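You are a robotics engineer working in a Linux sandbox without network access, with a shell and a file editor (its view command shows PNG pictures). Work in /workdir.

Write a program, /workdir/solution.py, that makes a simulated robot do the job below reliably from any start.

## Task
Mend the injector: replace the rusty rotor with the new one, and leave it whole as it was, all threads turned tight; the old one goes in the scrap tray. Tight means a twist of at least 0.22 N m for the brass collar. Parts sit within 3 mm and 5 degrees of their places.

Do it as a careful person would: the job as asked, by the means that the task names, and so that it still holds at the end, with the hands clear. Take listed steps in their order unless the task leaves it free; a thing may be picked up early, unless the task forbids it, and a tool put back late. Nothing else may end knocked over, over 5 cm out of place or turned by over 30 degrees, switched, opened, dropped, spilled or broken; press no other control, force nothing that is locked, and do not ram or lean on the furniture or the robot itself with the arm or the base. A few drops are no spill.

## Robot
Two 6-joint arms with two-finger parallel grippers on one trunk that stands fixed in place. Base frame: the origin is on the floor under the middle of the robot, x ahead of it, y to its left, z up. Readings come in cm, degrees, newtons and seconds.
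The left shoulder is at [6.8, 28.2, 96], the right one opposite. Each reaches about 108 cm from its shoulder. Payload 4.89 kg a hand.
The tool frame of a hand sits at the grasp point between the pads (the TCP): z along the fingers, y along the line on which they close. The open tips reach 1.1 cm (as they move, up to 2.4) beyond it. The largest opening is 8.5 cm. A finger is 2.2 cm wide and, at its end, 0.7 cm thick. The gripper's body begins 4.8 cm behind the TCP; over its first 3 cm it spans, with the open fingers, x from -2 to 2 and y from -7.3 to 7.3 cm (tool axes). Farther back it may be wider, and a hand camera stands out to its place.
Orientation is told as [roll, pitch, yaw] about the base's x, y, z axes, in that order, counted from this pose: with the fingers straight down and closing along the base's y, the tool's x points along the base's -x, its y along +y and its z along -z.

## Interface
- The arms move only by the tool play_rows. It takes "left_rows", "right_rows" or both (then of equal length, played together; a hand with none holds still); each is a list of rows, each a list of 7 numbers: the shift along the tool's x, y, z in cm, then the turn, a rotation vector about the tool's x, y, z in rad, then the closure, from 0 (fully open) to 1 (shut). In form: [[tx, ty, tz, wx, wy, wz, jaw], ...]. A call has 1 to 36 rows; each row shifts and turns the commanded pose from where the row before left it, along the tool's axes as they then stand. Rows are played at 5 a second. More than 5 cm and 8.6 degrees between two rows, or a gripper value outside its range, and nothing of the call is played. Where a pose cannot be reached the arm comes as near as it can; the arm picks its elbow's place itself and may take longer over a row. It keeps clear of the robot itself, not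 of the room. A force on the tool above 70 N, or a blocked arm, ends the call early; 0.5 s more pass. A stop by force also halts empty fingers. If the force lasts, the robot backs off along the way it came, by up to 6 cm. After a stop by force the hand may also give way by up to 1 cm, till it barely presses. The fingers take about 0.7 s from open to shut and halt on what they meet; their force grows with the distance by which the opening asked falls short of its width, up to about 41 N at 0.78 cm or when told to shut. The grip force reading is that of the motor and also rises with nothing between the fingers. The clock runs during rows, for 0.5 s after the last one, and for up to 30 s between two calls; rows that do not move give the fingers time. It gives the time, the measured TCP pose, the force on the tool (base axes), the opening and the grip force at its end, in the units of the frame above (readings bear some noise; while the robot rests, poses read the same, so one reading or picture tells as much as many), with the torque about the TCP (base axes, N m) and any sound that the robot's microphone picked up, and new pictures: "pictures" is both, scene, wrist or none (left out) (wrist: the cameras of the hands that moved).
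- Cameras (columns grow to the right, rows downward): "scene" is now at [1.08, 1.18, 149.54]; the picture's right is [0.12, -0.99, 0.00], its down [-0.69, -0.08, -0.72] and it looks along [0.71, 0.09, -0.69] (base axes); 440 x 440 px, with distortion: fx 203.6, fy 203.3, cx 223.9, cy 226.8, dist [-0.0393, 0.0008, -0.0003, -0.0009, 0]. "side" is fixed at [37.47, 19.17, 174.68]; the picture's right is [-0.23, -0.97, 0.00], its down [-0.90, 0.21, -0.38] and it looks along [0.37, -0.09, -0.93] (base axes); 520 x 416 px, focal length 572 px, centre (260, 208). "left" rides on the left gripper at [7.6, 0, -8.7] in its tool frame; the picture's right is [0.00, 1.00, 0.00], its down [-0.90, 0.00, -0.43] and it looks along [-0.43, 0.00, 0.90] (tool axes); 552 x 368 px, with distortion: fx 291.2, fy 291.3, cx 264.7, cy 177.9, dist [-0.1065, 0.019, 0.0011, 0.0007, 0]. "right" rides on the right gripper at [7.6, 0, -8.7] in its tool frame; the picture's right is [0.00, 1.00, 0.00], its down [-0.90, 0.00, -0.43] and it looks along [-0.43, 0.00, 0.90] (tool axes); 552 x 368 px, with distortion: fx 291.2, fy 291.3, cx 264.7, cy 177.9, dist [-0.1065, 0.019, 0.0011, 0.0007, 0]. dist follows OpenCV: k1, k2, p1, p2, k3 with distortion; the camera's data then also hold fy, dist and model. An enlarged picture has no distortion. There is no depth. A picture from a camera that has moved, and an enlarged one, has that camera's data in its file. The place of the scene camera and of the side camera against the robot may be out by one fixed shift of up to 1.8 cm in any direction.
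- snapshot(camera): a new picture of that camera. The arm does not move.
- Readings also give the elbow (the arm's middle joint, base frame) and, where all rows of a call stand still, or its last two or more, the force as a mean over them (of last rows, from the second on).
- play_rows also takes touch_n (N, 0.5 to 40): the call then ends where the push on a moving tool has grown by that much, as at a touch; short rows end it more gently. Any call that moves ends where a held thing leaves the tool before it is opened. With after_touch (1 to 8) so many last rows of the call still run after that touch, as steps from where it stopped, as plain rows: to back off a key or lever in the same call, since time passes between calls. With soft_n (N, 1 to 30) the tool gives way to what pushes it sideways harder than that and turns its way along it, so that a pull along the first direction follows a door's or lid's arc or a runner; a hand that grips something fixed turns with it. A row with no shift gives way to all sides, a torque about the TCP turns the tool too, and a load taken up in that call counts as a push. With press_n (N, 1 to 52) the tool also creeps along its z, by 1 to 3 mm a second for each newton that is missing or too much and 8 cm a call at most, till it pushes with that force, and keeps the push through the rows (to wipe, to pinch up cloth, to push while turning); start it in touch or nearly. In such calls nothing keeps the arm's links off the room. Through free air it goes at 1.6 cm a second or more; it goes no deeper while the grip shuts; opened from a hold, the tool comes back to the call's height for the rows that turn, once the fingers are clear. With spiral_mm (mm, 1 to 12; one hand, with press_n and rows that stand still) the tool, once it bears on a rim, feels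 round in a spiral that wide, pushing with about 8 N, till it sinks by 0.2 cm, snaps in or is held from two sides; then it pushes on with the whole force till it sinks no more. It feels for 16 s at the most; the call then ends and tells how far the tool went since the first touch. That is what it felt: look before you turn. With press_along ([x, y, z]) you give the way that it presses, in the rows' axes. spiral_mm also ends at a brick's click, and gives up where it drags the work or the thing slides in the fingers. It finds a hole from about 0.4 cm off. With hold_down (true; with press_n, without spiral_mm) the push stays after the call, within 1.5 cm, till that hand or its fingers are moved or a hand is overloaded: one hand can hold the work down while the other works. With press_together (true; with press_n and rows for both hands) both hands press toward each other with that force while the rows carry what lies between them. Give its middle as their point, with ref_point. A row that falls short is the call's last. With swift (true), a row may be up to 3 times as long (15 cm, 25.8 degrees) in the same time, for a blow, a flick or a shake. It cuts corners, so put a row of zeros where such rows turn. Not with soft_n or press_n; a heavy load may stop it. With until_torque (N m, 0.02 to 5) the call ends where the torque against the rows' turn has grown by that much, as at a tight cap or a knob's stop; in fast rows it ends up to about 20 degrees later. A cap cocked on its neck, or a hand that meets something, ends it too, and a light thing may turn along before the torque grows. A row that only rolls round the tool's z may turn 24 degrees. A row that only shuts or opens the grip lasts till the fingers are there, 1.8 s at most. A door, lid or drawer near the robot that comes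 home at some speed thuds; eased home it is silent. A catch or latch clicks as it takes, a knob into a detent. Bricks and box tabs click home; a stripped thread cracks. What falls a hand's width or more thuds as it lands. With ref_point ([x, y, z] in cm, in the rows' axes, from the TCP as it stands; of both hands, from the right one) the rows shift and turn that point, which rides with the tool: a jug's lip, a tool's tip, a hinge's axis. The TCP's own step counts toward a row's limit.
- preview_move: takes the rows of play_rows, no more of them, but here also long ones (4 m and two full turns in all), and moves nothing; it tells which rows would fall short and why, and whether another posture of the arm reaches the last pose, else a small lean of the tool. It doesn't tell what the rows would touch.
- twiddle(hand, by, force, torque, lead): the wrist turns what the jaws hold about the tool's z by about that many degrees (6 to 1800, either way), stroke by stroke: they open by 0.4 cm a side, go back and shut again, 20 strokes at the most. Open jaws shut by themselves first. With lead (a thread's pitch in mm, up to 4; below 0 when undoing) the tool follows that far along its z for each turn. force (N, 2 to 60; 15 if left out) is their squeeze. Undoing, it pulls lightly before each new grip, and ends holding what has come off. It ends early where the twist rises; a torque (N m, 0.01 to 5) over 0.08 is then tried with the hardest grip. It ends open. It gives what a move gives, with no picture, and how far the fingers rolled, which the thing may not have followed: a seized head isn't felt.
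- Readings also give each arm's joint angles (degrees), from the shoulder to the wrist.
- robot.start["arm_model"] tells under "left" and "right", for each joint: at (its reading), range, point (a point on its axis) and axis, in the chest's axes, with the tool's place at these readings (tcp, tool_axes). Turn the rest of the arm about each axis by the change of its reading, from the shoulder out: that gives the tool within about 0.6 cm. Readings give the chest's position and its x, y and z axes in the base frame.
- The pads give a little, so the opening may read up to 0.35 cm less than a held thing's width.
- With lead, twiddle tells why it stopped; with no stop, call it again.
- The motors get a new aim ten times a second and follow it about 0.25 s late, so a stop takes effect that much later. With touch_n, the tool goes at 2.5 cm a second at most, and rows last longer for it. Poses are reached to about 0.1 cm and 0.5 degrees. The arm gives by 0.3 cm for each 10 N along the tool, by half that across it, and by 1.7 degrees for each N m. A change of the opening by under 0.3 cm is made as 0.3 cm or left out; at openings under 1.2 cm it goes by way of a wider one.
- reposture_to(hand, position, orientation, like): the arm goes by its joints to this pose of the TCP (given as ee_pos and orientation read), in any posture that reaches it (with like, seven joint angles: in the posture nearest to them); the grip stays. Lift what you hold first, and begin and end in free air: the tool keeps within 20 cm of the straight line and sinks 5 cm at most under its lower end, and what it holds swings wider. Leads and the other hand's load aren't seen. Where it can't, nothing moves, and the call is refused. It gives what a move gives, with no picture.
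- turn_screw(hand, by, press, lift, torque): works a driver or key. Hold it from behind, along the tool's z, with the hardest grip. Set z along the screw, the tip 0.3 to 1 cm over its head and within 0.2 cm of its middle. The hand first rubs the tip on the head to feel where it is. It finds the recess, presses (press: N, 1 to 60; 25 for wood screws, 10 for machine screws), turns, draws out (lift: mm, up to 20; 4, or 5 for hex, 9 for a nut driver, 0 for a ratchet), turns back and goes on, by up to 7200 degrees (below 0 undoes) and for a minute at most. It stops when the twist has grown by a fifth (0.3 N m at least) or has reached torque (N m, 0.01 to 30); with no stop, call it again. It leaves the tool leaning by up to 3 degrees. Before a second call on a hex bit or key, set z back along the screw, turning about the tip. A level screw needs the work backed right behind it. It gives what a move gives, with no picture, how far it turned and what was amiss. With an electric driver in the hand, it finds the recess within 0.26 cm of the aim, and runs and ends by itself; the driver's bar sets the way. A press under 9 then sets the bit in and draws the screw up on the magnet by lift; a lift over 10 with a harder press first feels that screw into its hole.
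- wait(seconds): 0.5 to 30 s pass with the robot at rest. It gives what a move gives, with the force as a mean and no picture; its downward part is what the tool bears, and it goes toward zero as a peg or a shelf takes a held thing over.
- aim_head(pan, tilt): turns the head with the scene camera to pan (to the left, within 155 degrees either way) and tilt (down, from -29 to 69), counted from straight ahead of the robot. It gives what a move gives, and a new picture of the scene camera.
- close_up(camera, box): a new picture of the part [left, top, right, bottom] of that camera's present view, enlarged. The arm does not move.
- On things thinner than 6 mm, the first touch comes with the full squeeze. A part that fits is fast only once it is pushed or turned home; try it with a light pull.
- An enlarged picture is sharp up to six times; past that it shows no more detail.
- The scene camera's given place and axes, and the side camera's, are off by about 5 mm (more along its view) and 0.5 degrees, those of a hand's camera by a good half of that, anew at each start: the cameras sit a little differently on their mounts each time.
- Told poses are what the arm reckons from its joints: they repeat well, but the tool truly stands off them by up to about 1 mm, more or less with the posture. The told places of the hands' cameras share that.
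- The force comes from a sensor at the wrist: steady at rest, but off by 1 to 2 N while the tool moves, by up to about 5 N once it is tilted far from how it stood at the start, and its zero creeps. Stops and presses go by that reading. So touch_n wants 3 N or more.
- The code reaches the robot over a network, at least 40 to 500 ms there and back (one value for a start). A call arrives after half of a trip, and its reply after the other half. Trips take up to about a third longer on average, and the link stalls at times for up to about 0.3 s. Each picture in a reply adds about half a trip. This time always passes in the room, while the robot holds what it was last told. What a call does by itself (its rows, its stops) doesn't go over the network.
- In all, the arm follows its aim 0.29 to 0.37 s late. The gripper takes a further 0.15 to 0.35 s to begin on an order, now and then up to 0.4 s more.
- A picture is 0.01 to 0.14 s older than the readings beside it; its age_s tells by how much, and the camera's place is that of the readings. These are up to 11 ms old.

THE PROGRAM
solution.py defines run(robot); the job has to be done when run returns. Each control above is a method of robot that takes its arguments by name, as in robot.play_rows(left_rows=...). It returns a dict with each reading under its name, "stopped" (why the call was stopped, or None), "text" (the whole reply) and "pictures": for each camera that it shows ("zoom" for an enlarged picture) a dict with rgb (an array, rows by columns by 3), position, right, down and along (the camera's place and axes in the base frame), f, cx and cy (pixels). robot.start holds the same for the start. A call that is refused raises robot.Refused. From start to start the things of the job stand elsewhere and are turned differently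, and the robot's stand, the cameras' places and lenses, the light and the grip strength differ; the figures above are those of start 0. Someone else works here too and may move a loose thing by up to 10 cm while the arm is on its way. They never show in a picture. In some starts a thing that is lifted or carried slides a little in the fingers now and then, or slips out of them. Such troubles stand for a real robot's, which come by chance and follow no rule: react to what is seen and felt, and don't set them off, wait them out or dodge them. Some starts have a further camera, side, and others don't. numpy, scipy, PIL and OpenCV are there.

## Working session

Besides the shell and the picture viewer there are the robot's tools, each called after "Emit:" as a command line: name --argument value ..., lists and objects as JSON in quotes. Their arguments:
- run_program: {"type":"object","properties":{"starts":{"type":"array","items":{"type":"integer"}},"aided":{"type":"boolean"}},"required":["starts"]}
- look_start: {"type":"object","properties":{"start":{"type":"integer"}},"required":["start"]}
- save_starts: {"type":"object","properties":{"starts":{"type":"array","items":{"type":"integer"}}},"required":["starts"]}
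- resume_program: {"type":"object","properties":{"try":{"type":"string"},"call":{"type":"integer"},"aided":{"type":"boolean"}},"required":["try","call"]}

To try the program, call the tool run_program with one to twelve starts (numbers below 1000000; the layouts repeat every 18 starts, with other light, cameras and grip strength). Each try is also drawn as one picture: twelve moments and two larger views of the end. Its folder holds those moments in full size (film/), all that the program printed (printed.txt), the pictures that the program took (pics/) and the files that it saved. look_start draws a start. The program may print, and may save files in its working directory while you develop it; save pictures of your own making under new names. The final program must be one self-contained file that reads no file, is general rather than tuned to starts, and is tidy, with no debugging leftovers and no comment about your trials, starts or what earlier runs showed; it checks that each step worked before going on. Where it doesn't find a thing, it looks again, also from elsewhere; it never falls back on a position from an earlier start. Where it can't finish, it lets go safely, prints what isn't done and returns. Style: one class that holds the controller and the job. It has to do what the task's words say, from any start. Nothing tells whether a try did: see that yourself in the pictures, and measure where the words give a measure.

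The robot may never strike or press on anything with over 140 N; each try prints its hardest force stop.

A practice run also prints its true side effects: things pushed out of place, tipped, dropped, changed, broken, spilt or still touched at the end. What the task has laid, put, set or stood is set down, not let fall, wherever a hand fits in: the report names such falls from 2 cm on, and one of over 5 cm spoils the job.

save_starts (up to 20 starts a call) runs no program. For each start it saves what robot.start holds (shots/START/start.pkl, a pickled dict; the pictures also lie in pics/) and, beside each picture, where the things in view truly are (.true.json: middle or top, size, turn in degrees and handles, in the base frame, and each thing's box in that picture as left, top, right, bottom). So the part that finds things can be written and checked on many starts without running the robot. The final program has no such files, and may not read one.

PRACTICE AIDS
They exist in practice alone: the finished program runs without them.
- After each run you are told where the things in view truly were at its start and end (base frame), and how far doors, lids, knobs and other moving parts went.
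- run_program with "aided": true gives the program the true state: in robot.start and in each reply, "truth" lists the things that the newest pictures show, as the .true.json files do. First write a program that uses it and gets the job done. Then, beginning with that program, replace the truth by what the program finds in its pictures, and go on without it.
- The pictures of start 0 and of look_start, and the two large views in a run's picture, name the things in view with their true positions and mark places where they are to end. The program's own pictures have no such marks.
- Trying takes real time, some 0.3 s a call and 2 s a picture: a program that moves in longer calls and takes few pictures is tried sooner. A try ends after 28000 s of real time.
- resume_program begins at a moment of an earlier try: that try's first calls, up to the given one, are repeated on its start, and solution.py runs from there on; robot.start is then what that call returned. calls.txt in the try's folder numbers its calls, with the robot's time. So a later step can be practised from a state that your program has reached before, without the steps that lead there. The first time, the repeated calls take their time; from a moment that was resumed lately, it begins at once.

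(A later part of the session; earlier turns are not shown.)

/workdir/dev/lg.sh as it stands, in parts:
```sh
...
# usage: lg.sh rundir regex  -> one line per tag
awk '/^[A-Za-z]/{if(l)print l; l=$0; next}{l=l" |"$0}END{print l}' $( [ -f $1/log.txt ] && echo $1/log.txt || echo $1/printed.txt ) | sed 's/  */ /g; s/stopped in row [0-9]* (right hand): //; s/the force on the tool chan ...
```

Emit:
run_program --starts '[1012,1013,1014,1015,1016,1017,1018,1019,1020,1021,1022,1023]'

```text
start 1012: the program ran to its end; ended at 449 s after 296 calls; force stops 0; side effects: none; picture: runs/029_start1012/film.png
truly, at the start (base frame, cm): new rotor middle [71.1, -20.9, 79.6], turned -135.0 degrees; injector outlet middle [81.3, -9.9, 88.6], turned -135.0 degrees; brass collar middle [81.3, -9.9, 85.7], turned -135.0 degrees; worm scrap top [79.9, 9.2, 74.4], turned -133.0 degrees
truly, at the end (base frame, cm): new rotor middle [81.3, -9.9, 82.6], turned -132.0 degrees; injector outlet middle [81.3, -9.9, 88.6], turned -133.0 degrees; brass collar middle [81.3, -9.9, 85.7], turned 133.0 degrees; rusty rotor middle [80.5, 9.6, 75.4], turned 137.0 degrees; worm scrap top [79.9, 9.2, 74.4], turned -133.0 degrees; scrap tray middle [79.9, 9.2, 75.7], turned -133.0 degrees; injector leaflet middle [101.1, -30.2, 87.3], turned -130.0 degrees
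The injector is mended.

start 1013: the program ran to its end; ended at 473 s after 291 calls; force stops 0; side effects: none; picture: runs/029_start1013/film.png
truly, at the start (base frame, cm): new rotor middle [53.4, -17.3, 79.6], turned -135.0 degrees; injector outlet middle [63.6, -6.4, 88.6], turned -135.0 degrees; brass collar middle [63.6, -6.4, 85.7], turned -135.0 degrees; worm scrap top [62.2, 12.7, 74.4], turned -133.0 degrees; injector leaflet middle [80.6, -22.0, 87.3], turned -129.0 degrees
truly, at the end (base frame, cm): new rotor middle [63.7, -6.3, 82.6], turned -135.0 degrees; injector outlet middle [63.7, -6.4, 88.6], turned -131.0 degrees; brass collar middle [63.6, -6.4, 85.7], turned 126.0 degrees; rusty rotor middle [63.0, 14.0, 75.4], turned 146.0 degrees; worm scrap top [62.2, 12.7, 74.4], turned -133.0 degrees; scrap tray middle [62.2, 12.7, 75.7], turned -133.0 degrees; injector leaflet middle [80.6, -22.0, 87.3], turned -129.0 degrees
The injector is mended.

start 1014: the program ran to its end; ended at 520 s after 293 calls; force stops 0; side effects: none; picture: runs/029_start1014/film.png
truly, at the start (base frame, cm): new rotor middle [56.9, -13.8, 79.6], turned -135.0 degrees; injector outlet middle [67.2, -2.8, 88.6], turned -135.0 degrees; brass collar middle [67.2, -2.8, 85.7], turned -135.0 degrees; worm scrap top [65.8, 16.2, 74.4], turned -133.0 degrees; scrap tray middle [65.8, 16.2, 75.7], turned -133.0 degrees
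truly, at the end (base frame, cm): new rotor middle [67.2, -2.8, 82.6], turned -135.0 degrees; injector outlet middle [67.1, -2.8, 88.6], turned -135.0 degrees; brass collar middle [67.2, -2.8, 85.7], turned 131.0 degrees; rusty rotor middle [66.4, 16.3, 75.4], turned 146.0 degrees; worm scrap top [65.8, 16.3, 74.4], turned -133.0 degrees; scrap tray middle [65.8, 16.3, 75.7], turned -133.0 degrees; injector leaflet middle [91.9, -10.7, 87.3], turned -120.0 degrees
The injector is mended.

start 1015: the program ran to its end; ended at 533 s after 295 calls; force stops 0; side effects: none; picture: runs/029_start1015/film.png
truly, at the start (base frame, cm): new rotor middle [64.0, -13.8, 79.6], turned -135.0 degrees; injector outlet middle [74.2, -2.8, 88.6], turned -135.0 degrees; brass collar middle [74.2, -2.8, 85.7], turned -135.0 degrees; worm scrap top [72.8, 16.2, 74.4], turned -133.0 degrees
truly, at the end (base frame, cm): new rotor middle [74.2, -2.9, 82.6], turned -135.0 degrees; injector outlet middle [74.2, -2.8, 88.6], turned -134.0 degrees; brass collar middle [74.2, -2.8, 85.7], turned 134.0 degrees; rusty rotor middle [73.4, 16.5, 75.4], turned 145.0 degrees; worm scrap top [72.8, 16.3, 74.4], turned -133.0 degrees; scrap tray middle [72.8, 16.3, 75.7], turned -133.0 degrees; injector leaflet middle [96.2, -19.1, 87.3], turned -121.0 degrees
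The injector is mended.

start 1016: the program ran to its end; ended at 497 s after 292 calls; force stops 0; side effects: none; picture: runs/029_start1016/film.png
truly, at the start (base frame, cm): new rotor middle [71.1, -13.8, 79.6], turned -135.0 degrees; injector outlet middle [81.3, -2.8, 88.6], turned -135.0 degrees; brass collar middle [81.3, -2.8, 85.7], turned -135.0 degrees; worm scrap top [79.9, 16.2, 74.4], turned -133.0 degrees; scrap tray middle [79.9, 16.2, 75.7], turned -133.0 degrees
truly, at the end (base frame, cm): new rotor middle [81.3, -2.8, 82.6], turned -135.0 degrees; injector outlet middle [81.4, -2.8, 88.6], turned -132.0 degrees; brass collar middle [81.3, -2.8, 85.7], turned 128.0 degrees; rusty rotor middle [80.1, 16.7, 75.4], turned 146.0 degrees; worm scrap top [79.9, 16.3, 74.4], turned -133.0 degrees; injector leaflet middle [94.2, -16.8, 87.3], turned -131.0 degrees; scrap tray middle [79.9, 16.3, 75.7], turned -133.0 degrees
The injector is mended.

start 1017: the program ran to its end; ended at 456 s after 286 calls; force stops 0; side effects: none; picture: runs/029_start1017/film.png
truly, at the start (base frame, cm): new rotor middle [71.1, -20.9, 79.6], turned -135.0 degrees; injector outlet middle [81.3, -9.9, 88.6], turned -135.0 degrees; brass collar middle [81.3, -9.9, 85.7], turned -135.0 degrees; worm scrap top [79.9, 9.2, 74.4], turned -133.0 degrees
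truly, at the end (base frame, cm): new rotor middle [81.4, -9.9, 82.6], turned -135.0 degrees; injector outlet middle [81.3, -9.9, 88.6], turned -133.0 degrees; brass collar middle [81.3, -9.9, 85.7], turned -134.0 degrees; rusty rotor middle [80.4, 9.5, 75.4], turned 138.0 degrees; worm scrap top [79.9, 9.2, 74.4], turned -133.0 degrees; injector leaflet middle [96.8, -22.6, 87.3], turned -126.0 degrees; scrap tray middle [79.9, 9.2, 75.7], turned -133.0 degrees
The injector is mended.

start 1018: the program ran to its end; ended at 454 s after 295 calls; force stops 0; side effects: none; picture: runs/029_start1018/film.png
truly, at the start (base frame, cm): new rotor middle [67.5, -24.4, 79.6], turned -135.0 degrees; injector outlet middle [77.8, -13.4, 88.6], turned -135.0 degrees; brass collar middle [77.8, -13.4, 85.7], turned -135.0 degrees; worm scrap top [76.4, 5.7, 74.4], turned -133.0 degrees
truly, at the end (base frame, cm): new rotor middle [77.8, -13.4, 82.6], turned -134.0 degrees; injector outlet middle [77.7, -13.5, 88.6], turned -135.0 degrees; brass collar middle [77.8, -13.4, 85.7], turned 133.0 degrees; rusty rotor middle [76.4, 5.8, 75.4], turned 138.0 degrees; worm scrap top [76.4, 5.7, 74.4], turned -133.0 degrees; scrap tray middle [76.4, 5.7, 75.7], turned -133.0 degrees; injector leaflet middle [95.7, -26.2, 87.3], turned -144.0 degrees
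The injector is mended.

start 1019: the program ran to its end; ended at 526 s after 296 calls; force stops 0; side effects: none; picture: runs/029_start1019/film.png
truly, at the start (base frame, cm): new rotor middle [71.1, -13.8, 79.6], turned -135.0 degrees; injector outlet middle [81.3, -2.8, 88.6], turned -135.0 degrees; brass collar middle [81.3, -2.8, 85.7], turned -135.0 degrees; worm scrap top [79.9, 16.2, 74.4], turned -133.0 degrees
truly, at the end (base frame, cm): new rotor middle [81.3, -2.9, 82.6], turned -135.0 degrees; injector outlet middle [81.3, -2.9, 88.6], turned -132.0 degrees; brass collar middle [81.3, -2.8, 85.7], turned 129.0 degrees; rusty rotor middle [80.1, 16.5, 75.4], turned 145.0 degrees; worm scrap top [79.9, 16.2, 74.4], turned -133.0 degrees; scrap tray middle [79.9, 16.2, 75.7], turned -133.0 degrees; injector leaflet middle [98.9, -16.7, 87.3], turned -135.0 degrees
The injector is mended.

start 1020: the program ran to its end; ended at 519 s after 295 calls; force stops 0; side effects: none; picture: runs/029_start1020/film.png
truly, at the start (base frame, cm): new rotor middle [71.1, -13.8, 79.6], turned -135.0 degrees; injector outlet middle [81.3, -2.8, 88.6], turned -135.0 degrees; brass collar middle [81.3, -2.8, 85.7], turned -135.0 degrees; worm scrap top [79.9, 16.2, 74.4], turned -133.0 degrees
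truly, at the end (base frame, cm): new rotor middle [81.3, -2.8, 82.6], turned -135.0 degrees; injector outlet middle [81.3, -2.8, 88.6], turned -131.0 degrees; brass collar middle [81.3, -2.8, 85.7], turned 128.0 degrees; rusty rotor middle [80.8, 16.1, 75.4], turned -36.0 degrees; worm scrap top [79.9, 16.2, 74.4], turned -133.0 degrees; scrap tray middle [79.9, 16.2, 75.7], turned -133.0 degrees; injector leaflet middle [106.3, -15.6, 87.3], turned -127.0 degrees
The injector is mended.

start 1021: the program ran to its end; ended at 495 s after 306 calls; force stops 0; side effects: none; picture: runs/029_start1021/film.png
truly, at the start (base frame, cm): new rotor middle [71.1, -20.9, 79.6], turned -135.0 degrees; injector outlet middle [81.3, -9.9, 88.6], turned -135.0 degrees; brass collar middle [81.3, -9.9, 85.7], turned -135.0 degrees; worm scrap top [79.9, 9.2, 74.4], turned -133.0 degrees
truly, at the end (base frame, cm): new rotor middle [81.3, -10.0, 82.6], turned -135.0 degrees; injector outlet middle [81.4, -9.9, 88.6], turned -135.0 degrees; brass collar middle [81.3, -9.9, 85.7], turned -135.0 degrees; rusty rotor middle [80.1, 9.6, 75.4], turned 138.0 degrees; worm scrap top [79.9, 9.2, 74.4], turned -133.0 degrees; scrap tray middle [79.9, 9.2, 75.7], turned -133.0 degrees; injector leaflet middle [102.9, -24.1, 87.3], turned -139.0 degrees
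lay the rusty rotor in the scrap tray: stopped in row 3 (right hand): the held thing left the tool
The injector is mended.

start 1022: the program ran to its end; ended at 515 s after 295 calls; force stops 0; side effects: none; picture: runs/029_start1022/film.png
truly, at the start (base frame, cm): new rotor middle [60.5, -24.4, 79.6], turned -135.0 degrees; injector outlet middle [70.7, -13.5, 88.6], turned -135.0 degrees; brass collar middle [70.7, -13.5, 85.7], turned -135.0 degrees; worm scrap top [69.3, 5.6, 74.4], turned -133.0 degrees; scrap tray middle [69.3, 5.6, 75.7], turned -133.0 degrees
truly, at the end (base frame, cm): new rotor middle [70.8, -13.4, 82.6], turned -135.0 degrees; injector outlet middle [70.7, -13.4, 88.6], turned -135.0 degrees; brass collar middle [70.7, -13.5, 85.7], turned 134.0 degrees; rusty rotor middle [69.6, 6.0, 75.4], turned 137.0 degrees; worm scrap top [69.3, 5.6, 74.4], turned -133.0 degrees; scrap tray middle [69.3, 5.6, 75.7], turned -133.0 degrees; injector leaflet middle [88.2, -29.8, 87.3], turned -125.0 degrees
The injector is mended.

start 1023: the program ran to its end; ended at 449 s after 292 calls; force stops 0; side effects: none; picture: runs/029_start1023/film.png
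truly, at the start (base frame, cm): new rotor middle [74.6, -17.3, 79.6], turned -135.0 degrees; injector outlet middle [84.9, -6.4, 88.6], turned -135.0 degrees; brass collar middle [84.9, -6.4, 85.7], turned -135.0 degrees; worm scrap top [83.4, 12.7, 74.4], turned -133.0 degrees
truly, at the end (base frame, cm): new rotor middle [84.9, -6.4, 82.6], turned -135.0 degrees; injector outlet middle [84.8, -6.3, 88.6], turned -135.0 degrees; brass collar middle [84.9, -6.4, 85.7], turned 135.0 degrees; rusty rotor middle [84.3, 12.8, 75.4], turned 138.0 degrees; worm scrap top [83.4, 12.7, 74.4], turned -133.0 degrees; scrap tray middle [83.4, 12.7, 75.7], turned -133.0 degrees; injector leaflet middle [107.1, -22.2, 87.3], turned -133.0 degrees
The injector is mended.
```

Emit:
run_program --starts '[20417,58830,91246,137759,204881,333190,415626,508003,622514,745987,861352,990071]'

```text
start 20417: the program ran to its end; ended at 501 s after 336 calls; force stops 0; side effects: none; picture: runs/030_start20417/film.png
truly, at the start (base frame, cm): new rotor middle [53.4, -17.3, 79.6], turned -135.0 degrees; injector outlet middle [63.6, -6.4, 88.6], turned -135.0 degrees; brass collar middle [63.6, -6.4, 85.7], turned -135.0 degrees; worm scrap top [62.2, 12.7, 74.4], turned -133.0 degrees; scrap tray middle [62.2, 12.7, 75.7], turned -133.0 degrees; injector leaflet middle [80.6, -22.0, 87.3], turned -129.0 degrees
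truly, at the end (base frame, cm): new rotor middle [63.6, -6.4, 82.6], turned -124.0 degrees; injector outlet middle [63.7, -6.4, 88.6], turned -134.0 degrees; brass collar middle [63.6, -6.4, 85.7], turned 130.0 degrees; rusty rotor middle [62.5, 13.1, 75.4], turned 146.0 degrees; worm scrap top [62.2, 12.7, 74.4], turned -133.0 degrees; scrap tray middle [62.2, 12.7, 75.7], turned -133.0 degrees; injector leaflet middle [80.6, -22.0, 87.3], turned -129.0 degrees
fit the new rotor: stopped in row 7 (right hand): the held thing left the tool
The injector is mended.

start 58830: the program ran to its end; ended at 610 s after 334 calls; force stops 0; side effects: none; picture: runs/030_start58830/film.png
truly, at the start (base frame, cm): new rotor middle [56.9, -13.8, 79.6], turned -135.0 degrees; injector outlet middle [67.2, -2.8, 88.6], turned -135.0 degrees; brass collar middle [67.2, -2.8, 85.7], turned -135.0 degrees; worm scrap top [65.8, 16.2, 74.4], turned -133.0 degrees; scrap tray middle [65.8, 16.2, 75.7], turned -133.0 degrees; red thermometer middle [82.8, 31.9, 75.6], turned -135.0 degrees; flow meter middle [85.9, 37.0, 77.7], turned -135.0 degrees; blue thermometer middle [87.8, 26.9, 75.6], turned -135.0 degrees; flow meter middle [89.9, 33.0, 77.7], turned -135.0 degrees
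truly, at the end (base frame, cm): new rotor middle [67.2, -2.8, 82.6], turned -137.0 degrees; injector outlet middle [67.1, -2.9, 88.6], turned -134.0 degrees; brass collar middle [67.2, -2.8, 85.7], turned 128.0 degrees; rusty rotor middle [66.7, 16.0, 75.4], turned 145.0 degrees; worm scrap top [65.8, 16.3, 74.4], turned -133.0 degrees; scrap tray middle [65.8, 16.3, 75.7], turned -133.0 degrees; injector leaflet middle [91.9, -10.7, 87.3], turned -120.0 degrees
fit the new rotor: stopped in row 5 (right hand): the held thing left the tool
The injector is mended.

start 91246: the program ran to its end; ended at 507 s after 285 calls; force stops 0; side effects: none; picture: runs/030_start91246/film.png
truly, at the start (base frame, cm): new rotor middle [71.1, -20.9, 79.6], turned -135.0 degrees; injector outlet middle [81.3, -9.9, 88.6], turned -135.0 degrees; brass collar middle [81.3, -9.9, 85.7], turned -135.0 degrees; worm scrap top [79.9, 9.2, 74.4], turned -133.0 degrees
truly, at the end (base frame, cm): new rotor middle [81.3, -9.9, 82.6], turned -135.0 degrees; injector outlet middle [81.3, -9.8, 88.6], turned -134.0 degrees; brass collar middle [81.3, -9.9, 85.7], turned -130.0 degrees; rusty rotor middle [80.7, 9.4, 75.4], turned 138.0 degrees; worm scrap top [79.9, 9.2, 74.4], turned -133.0 degrees; scrap tray middle [79.9, 9.2, 75.7], turned -133.0 degrees; injector leaflet middle [101.1, -30.2, 87.3], turned -130.0 degrees
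The injector is mended.

start 137759: the program ran to its end; ended at 500 s after 292 calls; force stops 0; side effects: none; picture: runs/030_start137759/film.png
truly, at the start (base frame, cm): new rotor middle [53.4, -17.3, 79.6], turned -135.0 degrees; injector outlet middle [63.6, -6.4, 88.6], turned -135.0 degrees; brass collar middle [63.6, -6.4, 85.7], turned -135.0 degrees; worm scrap top [62.2, 12.7, 74.4], turned -133.0 degrees; scrap tray middle [62.2, 12.7, 75.7], turned -133.0 degrees; red thermometer middle [79.3, 28.3, 75.6], turned -135.0 degrees
truly, at the end (base frame, cm): new rotor middle [63.7, -6.4, 82.6], turned -135.0 degrees; injector outlet middle [63.6, -6.5, 88.6], turned -135.0 degrees; brass collar middle [63.6, -6.4, 85.7], turned 135.0 degrees; rusty rotor middle [62.6, 13.2, 75.4], turned 145.0 degrees; worm scrap top [62.2, 12.7, 74.4], turned -133.0 degrees; scrap tray middle [62.2, 12.7, 75.7], turned -133.0 degrees; injector leaflet middle [80.6, -22.0, 87.3], turned -129.0 degrees
The injector is mended.

start 204881: the program ran to its end; ended at 507 s after 292 calls; force stops 0; side effects: none; picture: runs/030_start204881/film.png
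truly, at the start (base frame, cm): new rotor middle [53.4, -17.3, 79.6], turned -135.0 degrees; injector outlet middle [63.6, -6.4, 88.6], turned -135.0 degrees; brass collar middle [63.6, -6.4, 85.7], turned -135.0 degrees; worm scrap top [62.2, 12.7, 74.4], turned -133.0 degrees; scrap tray middle [62.2, 12.7, 75.7], turned -133.0 degrees
truly, at the end (base frame, cm): new rotor middle [63.6, -6.4, 82.6], turned -135.0 degrees; injector outlet middle [63.7, -6.4, 88.6], turned -135.0 degrees; brass collar middle [63.6, -6.4, 85.7], turned 126.0 degrees; rusty rotor middle [63.0, 12.8, 75.4], turned -35.0 degrees; worm scrap top [62.2, 12.7, 74.4], turned -133.0 degrees; scrap tray middle [62.2, 12.7, 75.7], turned -133.0 degrees; injector leaflet middle [80.6, -22.0, 87.3], turned -129.0 degrees
The injector is mended.

start 333190: the program ran to its end; ended at 562 s after 315 calls; force stops 0; side effects: none; picture: runs/030_start333190/film.png
truly, at the start (base frame, cm): new rotor middle [67.5, -24.4, 79.6], turned -135.0 degrees; injector outlet middle [77.8, -13.4, 88.6], turned -135.0 degrees; brass collar middle [77.8, -13.4, 85.7], turned -135.0 degrees; worm scrap top [76.4, 5.7, 74.4], turned -133.0 degrees; scrap tray middle [76.4, 5.7, 75.7], turned -133.0 degrees
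truly, at the end (base frame, cm): new rotor middle [77.8, -13.4, 82.6], turned -135.0 degrees; injector outlet middle [77.7, -13.4, 88.6], turned -135.0 degrees; brass collar middle [77.8, -13.4, 85.7], turned 134.0 degrees; rusty rotor middle [76.6, 6.2, 75.4], turned 137.0 degrees; worm scrap top [76.4, 5.7, 74.4], turned -133.0 degrees; scrap tray middle [76.4, 5.7, 75.7], turned -133.0 degrees; injector leaflet middle [95.7, -26.2, 87.3], turned -144.0 degrees
put the outlet back: stopped in row 4 (right hand): the held thing left the tool
The injector is mended.

start 415626: the program ran to its end; ended at 487 s after 296 calls; force stops 0; side effects: none; picture: runs/030_start415626/film.png
truly, at the start (base frame, cm): new rotor middle [56.9, -13.8, 79.6], turned -135.0 degrees; injector outlet middle [67.2, -2.8, 88.6], turned -135.0 degrees; brass collar middle [67.2, -2.8, 85.7], turned -135.0 degrees; worm scrap top [65.8, 16.2, 74.4], turned -133.0 degrees; scrap tray middle [65.8, 16.2, 75.7], turned -133.0 degrees
truly, at the end (base frame, cm): new rotor middle [67.2, -2.9, 82.6], turned -135.0 degrees; injector outlet middle [67.2, -2.8, 88.6], turned -133.0 degrees; brass collar middle [67.2, -2.8, 85.7], turned 129.0 degrees; rusty rotor middle [66.0, 16.4, 75.4], turned 145.0 degrees; worm scrap top [65.8, 16.3, 74.4], turned -133.0 degrees; scrap tray middle [65.8, 16.3, 75.7], turned -133.0 degrees; injector leaflet middle [91.9, -10.7, 87.3], turned -120.0 degrees
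The injector is mended.

start 508003: the program ran to its end; ended at 494 s after 297 calls; force stops 0; side effects: none; picture: runs/030_start508003/film.png
truly, at the start (base frame, cm): new rotor middle [64.0, -13.8, 79.6], turned -135.0 degrees; injector outlet middle [74.2, -2.8, 88.6], turned -135.0 degrees; brass collar middle [74.2, -2.8, 85.7], turned -135.0 degrees; worm scrap top [72.8, 16.2, 74.4], turned -133.0 degrees; scrap tray middle [72.8, 16.2, 75.7], turned -133.0 degrees
truly, at the end (base frame, cm): new rotor middle [74.3, -2.9, 82.6], turned -135.0 degrees; injector outlet middle [74.2, -2.9, 88.6], turned -134.0 degrees; brass collar middle [74.2, -2.8, 85.7], turned 126.0 degrees; rusty rotor middle [73.0, 16.7, 75.4], turned 146.0 degrees; worm scrap top [72.8, 16.2, 74.4], turned -133.0 degrees; scrap tray middle [72.8, 16.2, 75.7], turned -133.0 degrees; injector leaflet middle [96.2, -19.1, 87.3], turned -121.0 degrees
The injector is mended.

start 622514: the program ran to its end; ended at 512 s after 329 calls; force stops 0; side effects: none; picture: runs/030_start622514/film.png
truly, at the start (base frame, cm): new rotor middle [67.5, -31.5, 79.6], turned -135.0 degrees; injector outlet middle [77.8, -20.5, 88.6], turned -135.0 degrees; brass collar middle [77.8, -20.5, 85.7], turned -135.0 degrees; worm scrap top [76.4, -1.4, 74.4], turned -133.0 degrees
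truly, at the end (base frame, cm): new rotor middle [77.8, -20.6, 82.6], turned -133.0 degrees; injector outlet middle [77.8, -20.6, 88.6], turned -132.0 degrees; brass collar middle [77.8, -20.5, 85.7], turned -134.0 degrees; rusty rotor middle [76.6, -1.4, 75.4], turned 137.0 degrees; worm scrap top [76.4, -1.4, 74.4], turned -133.0 degrees; scrap tray middle [76.4, -1.4, 75.7], turned -133.0 degrees; injector leaflet middle [98.8, -30.1, 87.3], turned -119.0 degrees
fit the new rotor: stopped in row 2 (right hand): the held thing left the tool
The injector is mended.

start 745987: the program ran to its end; ended at 461 s after 289 calls; force stops 0; side effects: none; picture: runs/030_start745987/film.png
truly, at the start (base frame, cm): new rotor middle [71.1, -20.9, 79.6], turned -135.0 degrees; injector outlet middle [81.3, -9.9, 88.6], turned -135.0 degrees; brass collar middle [81.3, -9.9, 85.7], turned -135.0 degrees; worm scrap top [79.9, 9.2, 74.4], turned -133.0 degrees
truly, at the end (base frame, cm): new rotor middle [81.4, -9.9, 82.6], turned -135.0 degrees; injector outlet middle [81.4, -9.9, 88.6], turned -135.0 degrees; brass collar middle [81.3, -9.9, 85.7], turned -135.0 degrees; rusty rotor middle [80.6, 8.9, 75.4], turned -43.0 degrees; worm scrap top [79.9, 9.2, 74.4], turned -133.0 degrees; scrap tray middle [79.9, 9.2, 75.7], turned -133.0 degrees; injector leaflet middle [102.9, -24.2, 87.3], turned -139.0 degrees
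The injector is mended.

start 861352: the program ran to its end; ended at 464 s after 299 calls; force stops 0; side effects: none; picture: runs/030_start861352/film.png
truly, at the start (base frame, cm): new rotor middle [71.1, -27.9, 79.6], turned -135.0 degrees; injector outlet middle [81.3, -17.0, 88.6], turned -135.0 degrees; brass collar middle [81.3, -17.0, 85.7], turned -135.0 degrees; worm scrap top [79.9, 2.1, 74.4], turned -133.0 degrees; scrap tray middle [79.9, 2.1, 75.7], turned -133.0 degrees
truly, at the end (base frame, cm): new rotor middle [81.4, -16.9, 82.6], turned -132.0 degrees; injector outlet middle [81.2, -17.0, 88.6], turned -135.0 degrees; brass collar middle [81.3, -17.0, 85.7], turned 134.0 degrees; rusty rotor middle [80.8, 1.9, 75.4], turned -43.0 degrees; worm scrap top [79.9, 2.1, 74.4], turned -133.0 degrees; scrap tray middle [79.9, 2.1, 75.7], turned -133.0 degrees; injector leaflet middle [101.4, -31.3, 87.3], turned -145.0 degrees
fit the new rotor: stopped in row 17 (right hand): the held thing left the tool
The injector is mended.

start 990071: the program ran to its end; ended at 494 s after 285 calls; force stops 0; side effects: none; picture: runs/030_start990071/film.png
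truly, at the start (base frame, cm): new rotor middle [60.5, -24.4, 79.6], turned -135.0 degrees; injector outlet middle [70.7, -13.4, 88.6], turned -135.0 degrees; brass collar middle [70.7, -13.4, 85.7], turned -135.0 degrees; worm scrap top [69.3, 5.7, 74.4], turned -133.0 degrees; injector leaflet middle [85.3, -23.0, 87.3], turned -133.0 degrees; scrap tray middle [69.3, 5.7, 75.7], turned -133.0 degrees
truly, at the end (base frame, cm): new rotor middle [70.8, -13.4, 82.6], turned -135.0 degrees; injector outlet middle [70.7, -13.4, 88.6], turned -133.0 degrees; brass collar middle [70.7, -13.4, 85.7], turned -134.0 degrees; rusty rotor middle [69.6, 5.9, 75.4], turned 137.0 degrees; worm scrap top [69.3, 5.7, 74.4], turned -133.0 degrees; injector leaflet middle [85.3, -23.0, 87.3], turned -133.0 degrees; scrap tray middle [69.3, 5.7, 75.7], turned -133.0 degrees
The injector is mended.
```

View /workdir/runs/030_start861352/film.png

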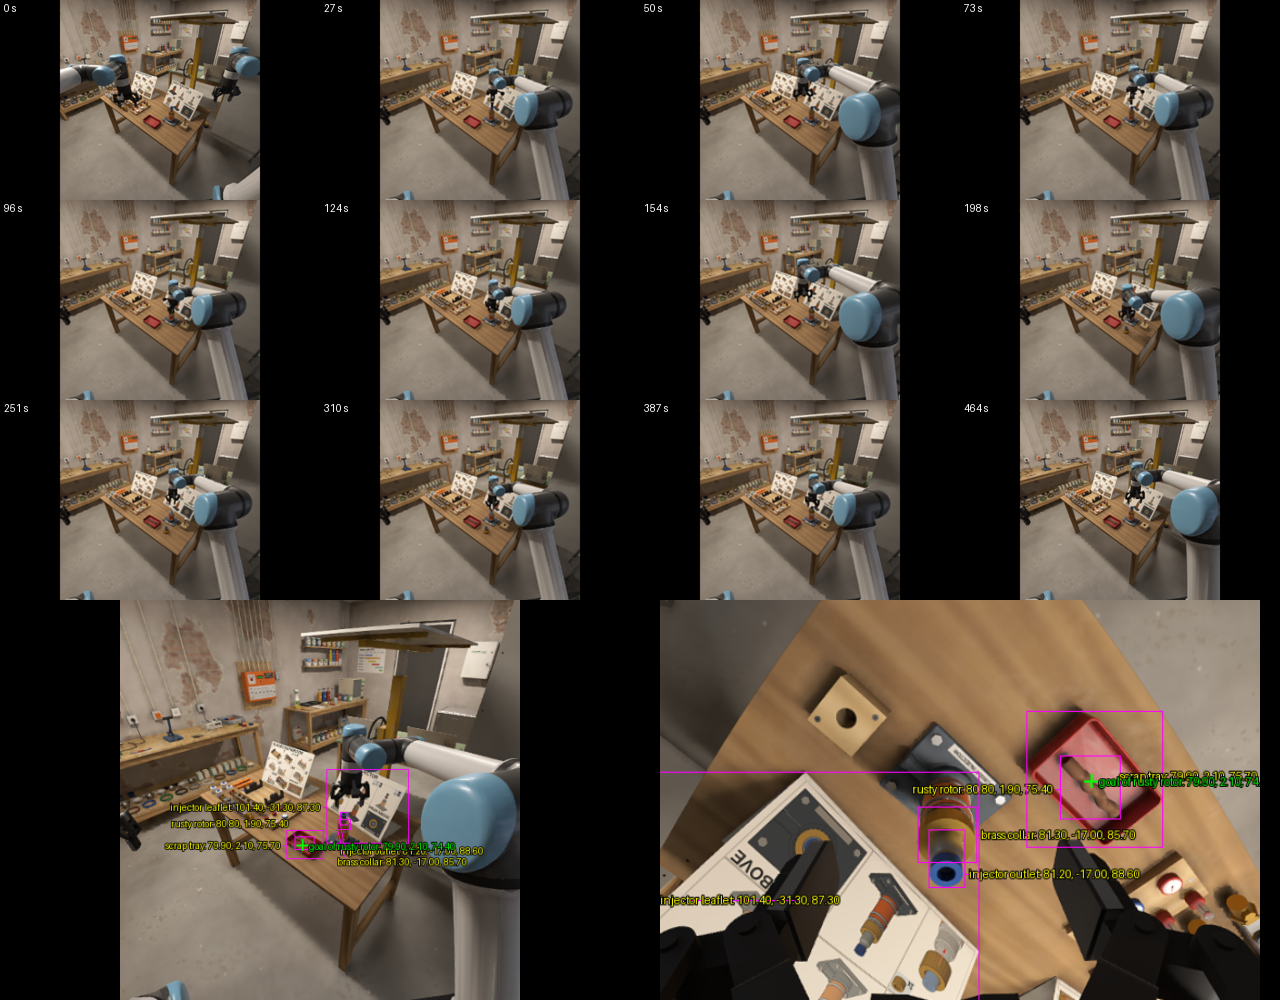

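Emit:
run_program --starts '[3051,7712,12893,26544,47205,69366,150427,271828,314159,577215,693147,918273]'

```text
start 3051: the program ran to its end; ended at 450 s after 285 calls; force stops 0; side effects: none; picture: runs/031_start3051/film.png
truly, at the start (base frame, cm): new rotor middle [71.1, -20.9, 79.6], turned -135.0 degrees; injector outlet middle [81.3, -9.9, 88.6], turned -135.0 degrees; brass collar middle [81.3, -9.9, 85.7], turned -135.0 degrees; worm scrap top [79.9, 9.2, 74.4], turned -133.0 degrees
truly, at the end (base frame, cm): new rotor middle [81.3, -9.9, 82.6], turned -135.0 degrees; injector outlet middle [81.3, -9.8, 88.6], turned -134.0 degrees; brass collar middle [81.3, -9.9, 85.7], turned -143.0 degrees; rusty rotor middle [80.5, 9.7, 75.4], turned 138.0 degrees; worm scrap top [79.9, 9.2, 74.4], turned -133.0 degrees; injector leaflet middle [96.8, -22.6, 87.3], turned -126.0 degrees; scrap tray middle [79.9, 9.2, 75.7], turned -133.0 degrees
The injector is mended.

start 7712: the program ran to its end; ended at 603 s after 339 calls; force stops 0; side effects: none; picture: runs/031_start7712/film.png
truly, at the start (base frame, cm): new rotor middle [71.1, -13.8, 79.6], turned -135.0 degrees; injector outlet middle [81.3, -2.8, 88.6], turned -135.0 degrees; brass collar middle [81.3, -2.8, 85.7], turned -135.0 degrees; worm scrap top [79.9, 16.3, 74.4], turned -133.0 degrees
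truly, at the end (base frame, cm): new rotor middle [81.4, -2.8, 82.6], turned -133.0 degrees; injector outlet middle [81.4, -2.8, 88.6], turned -132.0 degrees; brass collar middle [81.3, -2.8, 85.7], turned 125.0 degrees; rusty rotor middle [80.4, 16.8, 75.4], turned 145.0 degrees; worm scrap top [79.9, 16.3, 74.4], turned -133.0 degrees; injector leaflet middle [94.2, -16.8, 87.3], turned -131.0 degrees; scrap tray middle [79.9, 16.3, 75.7], turned -133.0 degrees
fit the new rotor: stopped in row 4 (right hand): the held thing left the tool
fit the new rotor: stopped in row 9 (right hand): the held thing left the tool
The injector is mended.

start 12893: the program ran to its end; ended at 468 s after 291 calls; force stops 0; side effects: none; picture: runs/031_start12893/film.png
truly, at the start (base frame, cm): new rotor middle [53.4, -17.3, 79.6], turned -135.0 degrees; injector outlet middle [63.6, -6.4, 88.6], turned -135.0 degrees; brass collar middle [63.6, -6.4, 85.7], turned -135.0 degrees; worm scrap top [62.2, 12.7, 74.4], turned -133.0 degrees; scrap tray middle [62.2, 12.7, 75.7], turned -133.0 degrees; injector leaflet middle [80.6, -22.0, 87.3], turned -129.0 degrees
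truly, at the end (base frame, cm): new rotor middle [63.6, -6.4, 82.6], turned -135.0 degrees; injector outlet middle [63.6, -6.5, 88.6], turned -133.0 degrees; brass collar middle [63.6, -6.4, 85.7], turned 126.0 degrees; rusty rotor middle [62.6, 13.2, 75.4], turned 145.0 degrees; worm scrap top [62.2, 12.7, 74.4], turned -133.0 degrees; scrap tray middle [62.2, 12.7, 75.7], turned -133.0 degrees; injector leaflet middle [80.6, -22.0, 87.3], turned -129.0 degrees
The injector is mended.

start 26544: the program ran to its end; ended at 477 s after 286 calls; force stops 0; side effects: none; picture: runs/031_start26544/film.png
truly, at the start (base frame, cm): new rotor middle [71.1, -13.8, 79.6], turned -135.0 degrees; injector outlet middle [81.3, -2.8, 88.6], turned -135.0 degrees; brass collar middle [81.3, -2.8, 85.7], turned -135.0 degrees; worm scrap top [79.9, 16.2, 74.4], turned -133.0 degrees
truly, at the end (base frame, cm): new rotor middle [81.4, -2.9, 82.6], turned -135.0 degrees; injector outlet middle [81.4, -2.9, 88.6], turned -135.0 degrees; brass collar middle [81.3, -2.8, 85.7], turned -132.0 degrees; rusty rotor middle [80.1, 16.4, 75.4], turned 145.0 degrees; worm scrap top [79.9, 16.2, 74.4], turned -133.0 degrees; scrap tray middle [79.9, 16.2, 75.7], turned -133.0 degrees; injector leaflet middle [106.3, -15.6, 87.3], turned -127.0 degrees
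The injector is mended.

start 47205: the program ran to its end; ended at 482 s after 291 calls; force stops 0; side effects: none; picture: runs/031_start47205/film.png
truly, at the start (base frame, cm): new rotor middle [71.1, -20.9, 79.6], turned -135.0 degrees; injector outlet middle [81.3, -9.9, 88.6], turned -135.0 degrees; brass collar middle [81.3, -9.9, 85.7], turned -135.0 degrees; worm scrap top [79.9, 9.2, 74.4], turned -133.0 degrees
truly, at the end (base frame, cm): new rotor middle [81.3, -9.9, 82.6], turned -136.0 degrees; injector outlet middle [81.4, -9.9, 88.6], turned -134.0 degrees; brass collar middle [81.3, -9.9, 85.7], turned 135.0 degrees; rusty rotor middle [80.4, 9.7, 75.4], turned 137.0 degrees; worm scrap top [79.9, 9.2, 74.4], turned -133.0 degrees; injector leaflet middle [96.8, -22.6, 87.3], turned -126.0 degrees; scrap tray middle [79.9, 9.2, 75.7], turned -133.0 degrees
The injector is mended.

start 69366: the program ran to its end; ended at 486 s after 295 calls; force stops 0; side effects: none; picture: runs/031_start69366/film.png
truly, at the start (base frame, cm): new rotor middle [71.1, -13.8, 79.6], turned -135.0 degrees; injector outlet middle [81.3, -2.8, 88.6], turned -135.0 degrees; brass collar middle [81.3, -2.8, 85.7], turned -135.0 degrees; worm scrap top [79.9, 16.2, 74.4], turned -133.0 degrees; scrap tray middle [79.9, 16.2, 75.7], turned -133.0 degrees
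truly, at the end (base frame, cm): new rotor middle [81.3, -2.8, 82.6], turned -135.0 degrees; injector outlet middle [81.2, -2.9, 88.6], turned -134.0 degrees; brass collar middle [81.3, -2.8, 85.7], turned 134.0 degrees; rusty rotor middle [80.2, 16.7, 75.4], turned 145.0 degrees; worm scrap top [79.9, 16.3, 74.4], turned -133.0 degrees; scrap tray middle [79.9, 16.3, 75.7], turned -133.0 degrees; injector leaflet middle [106.3, -15.6, 87.3], turned -127.0 degrees
The injector is mended.

start 150427: the program ran to its end; ended at 527 s after 291 calls; force stops 0; side effects: none; picture: runs/031_start150427/film.png
truly, at the start (base frame, cm): new rotor middle [64.0, -13.8, 79.6], turned -135.0 degrees; injector outlet middle [74.2, -2.8, 88.6], turned -135.0 degrees; brass collar middle [74.2, -2.8, 85.7], turned -135.0 degrees; worm scrap top [72.8, 16.2, 74.4], turned -133.0 degrees; scrap tray middle [72.8, 16.2, 75.7], turned -133.0 degrees
truly, at the end (base frame, cm): new rotor middle [74.3, -2.8, 82.6], turned -135.0 degrees; injector outlet middle [74.2, -2.8, 88.6], turned -134.0 degrees; brass collar middle [74.2, -2.8, 85.7], turned 130.0 degrees; rusty rotor middle [73.1, 16.6, 75.4], turned 146.0 degrees; worm scrap top [72.8, 16.3, 74.4], turned -133.0 degrees; scrap tray middle [72.8, 16.3, 75.7], turned -133.0 degrees; injector leaflet middle [94.3, -13.7, 87.3], turned -141.0 degrees
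The injector is mended.

start 271828: the program ran to its end; ended at 454 s after 295 calls; force stops 0; side effects: none; picture: runs/031_start271828/film.png
truly, at the start (base frame, cm): new rotor middle [67.5, -24.4, 79.6], turned -135.0 degrees; injector outlet middle [77.8, -13.5, 88.6], turned -135.0 degrees; brass collar middle [77.8, -13.5, 85.7], turned -135.0 degrees; worm scrap top [76.4, 5.6, 74.4], turned -133.0 degrees; injector leaflet middle [95.6, -26.2, 87.3], turned -144.0 degrees; scrap tray middle [76.4, 5.6, 75.7], turned -133.0 degrees
truly, at the end (base frame, cm): new rotor middle [77.8, -13.5, 82.6], turned -135.0 degrees; injector outlet middle [77.8, -13.5, 88.6], turned -135.0 degrees; brass collar middle [77.8, -13.5, 85.7], turned 136.0 degrees; rusty rotor middle [77.2, 5.5, 75.4], turned -43.0 degrees; worm scrap top [76.4, 5.6, 74.4], turned -133.0 degrees; scrap tray middle [76.4, 5.6, 75.7], turned -133.0 degrees; injector leaflet middle [95.6, -26.2, 87.3], turned -144.0 degrees
The injector is mended.

start 314159: the program ran to its end; ended at 539 s after 291 calls; force stops 0; side effects: none; picture: runs/031_start314159/film.png
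truly, at the start (base frame, cm): new rotor middle [53.4, -17.3, 79.6], turned -135.0 degrees; injector outlet middle [63.6, -6.4, 88.6], turned -135.0 degrees; brass collar middle [63.6, -6.4, 85.7], turned -135.0 degrees; worm scrap top [62.2, 12.7, 74.4], turned -133.0 degrees; scrap tray middle [62.2, 12.7, 75.7], turned -133.0 degrees; injector leaflet middle [80.6, -22.0, 87.3], turned -129.0 degrees
truly, at the end (base frame, cm): new rotor middle [63.6, -6.3, 82.6], turned -136.0 degrees; injector outlet middle [63.6, -6.3, 88.6], turned -133.0 degrees; brass collar middle [63.6, -6.4, 85.7], turned 125.0 degrees; rusty rotor middle [62.5, 12.8, 75.4], turned 145.0 degrees; worm scrap top [62.2, 12.7, 74.4], turned -133.0 degrees; scrap tray middle [62.2, 12.7, 75.7], turned -133.0 degrees; injector leaflet middle [80.6, -22.0, 87.3], turned -129.0 degrees
The injector is mended.

start 577215: the program ran to its end; ended at 541 s after 295 calls; force stops 0; side effects: none; picture: runs/031_start577215/film.png
truly, at the start (base frame, cm): new rotor middle [71.1, -20.9, 79.6], turned -135.0 degrees; injector outlet middle [81.3, -9.9, 88.6], turned -135.0 degrees; brass collar middle [81.3, -9.9, 85.7], turned -135.0 degrees; worm scrap top [79.9, 9.2, 74.4], turned -133.0 degrees
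truly, at the end (base frame, cm): new rotor middle [81.3, -10.0, 82.6], turned -135.0 degrees; injector outlet middle [81.3, -9.9, 88.6], turned -133.0 degrees; brass collar middle [81.3, -9.9, 85.7], turned 135.0 degrees; rusty rotor middle [80.3, 9.4, 75.4], turned 137.0 degrees; worm scrap top [79.9, 9.2, 74.4], turned -133.0 degrees; injector leaflet middle [96.8, -22.6, 87.3], turned -126.0 degrees; scrap tray middle [79.9, 9.2, 75.7], turned -133.0 degrees
The injector is mended.

start 693147: the program ran to its end; ended at 451 s after 286 calls; force stops 0; side effects: none; picture: runs/031_start693147/film.png
truly, at the start (base frame, cm): new rotor middle [71.1, -20.9, 79.6], turned -135.0 degrees; injector outlet middle [81.3, -9.9, 88.6], turned -135.0 degrees; brass collar middle [81.3, -9.9, 85.7], turned -135.0 degrees; worm scrap top [79.9, 9.2, 74.4], turned -133.0 degrees
truly, at the end (base frame, cm): new rotor middle [81.3, -9.9, 82.6], turned -135.0 degrees; injector outlet middle [81.3, -9.8, 88.6], turned -135.0 degrees; brass collar middle [81.3, -9.9, 85.7], turned -130.0 degrees; rusty rotor middle [80.1, 9.7, 75.4], turned 137.0 degrees; worm scrap top [79.9, 9.2, 74.4], turned -133.0 degrees; scrap tray middle [79.9, 9.2, 75.7], turned -133.0 degrees; injector leaflet middle [99.9, -29.2, 87.3], turned -129.0 degrees
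The injector is mended.

start 918273: the program ran to its end; ended at 455 s after 287 calls; force stops 0; side effects: none; picture: runs/031_start918273/film.png
truly, at the start (base frame, cm): new rotor middle [71.1, -20.9, 79.6], turned -135.0 degrees; injector outlet middle [81.3, -9.9, 88.6], turned -135.0 degrees; brass collar middle [81.3, -9.9, 85.7], turned -135.0 degrees; worm scrap top [79.9, 9.2, 74.4], turned -133.0 degrees
truly, at the end (base frame, cm): new rotor middle [81.3, -9.9, 82.6], turned -135.0 degrees; injector outlet middle [81.3, -9.8, 88.6], turned -135.0 degrees; brass collar middle [81.3, -9.9, 85.7], turned -134.0 degrees; rusty rotor middle [81.1, 9.1, 75.4], turned -43.0 degrees; worm scrap top [79.9, 9.2, 74.4], turned -133.0 degrees; scrap tray middle [79.9, 9.2, 75.7], turned -133.0 degrees; injector leaflet middle [99.9, -29.2, 87.3], turned -129.0 degrees
The injector is mended.
```

```bash
cd /workdir; for r in 026_start1000 029_start1012 030_start20417 031_start918273; do cmp solution.py runs/$r/solution.py && echo same; done; grep -c "held thing" runs/0{26,29,30,31}_*/printed.txt | grep -v ":0"; cat runs/0{26,29,30,31}_*/printed.txt | sed 's/row [0-9]*/row/' | sort | uniq -c; grep -nE "open\(['\"]|truth|pickle|json|TODO|debug|trial|\bstart [0-9]" solution.py; grep -n "^import\|^from\|^class\|^def\|print(" solution.py; wc -l solution.py
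```

```text
same
same
same
same
runs/029_start1021/printed.txt:1
runs/030_start20417/printed.txt:1
runs/030_start333190/printed.txt:1
runs/030_start58830/printed.txt:1
runs/030_start622514/printed.txt:1
runs/030_start861352/printed.txt:1
runs/031_start7712/printed.txt:2
     48 The injector is mended.
      6 fit the new rotor: stopped in row (right hand): the held thing left the tool
      1 lay the rusty rotor in the scrap tray: stopped in row (right hand): the held thing left the tool
      1 put the outlet back: stopped in row (right hand): the held thing left the tool
6:import itertools
8:import cv2
9:import numpy as np
10:from scipy.optimize import least_squares
11:from scipy.spatial.transform import Rotation
42:class InjectorRepair:
819:                print(f'{name}: {trouble}')
835:        print('Not done: ' + '; '.join(name for name, _ in steps) if steps else 'The injector is mended.')
838:def run(robot):
839 solution.py
```

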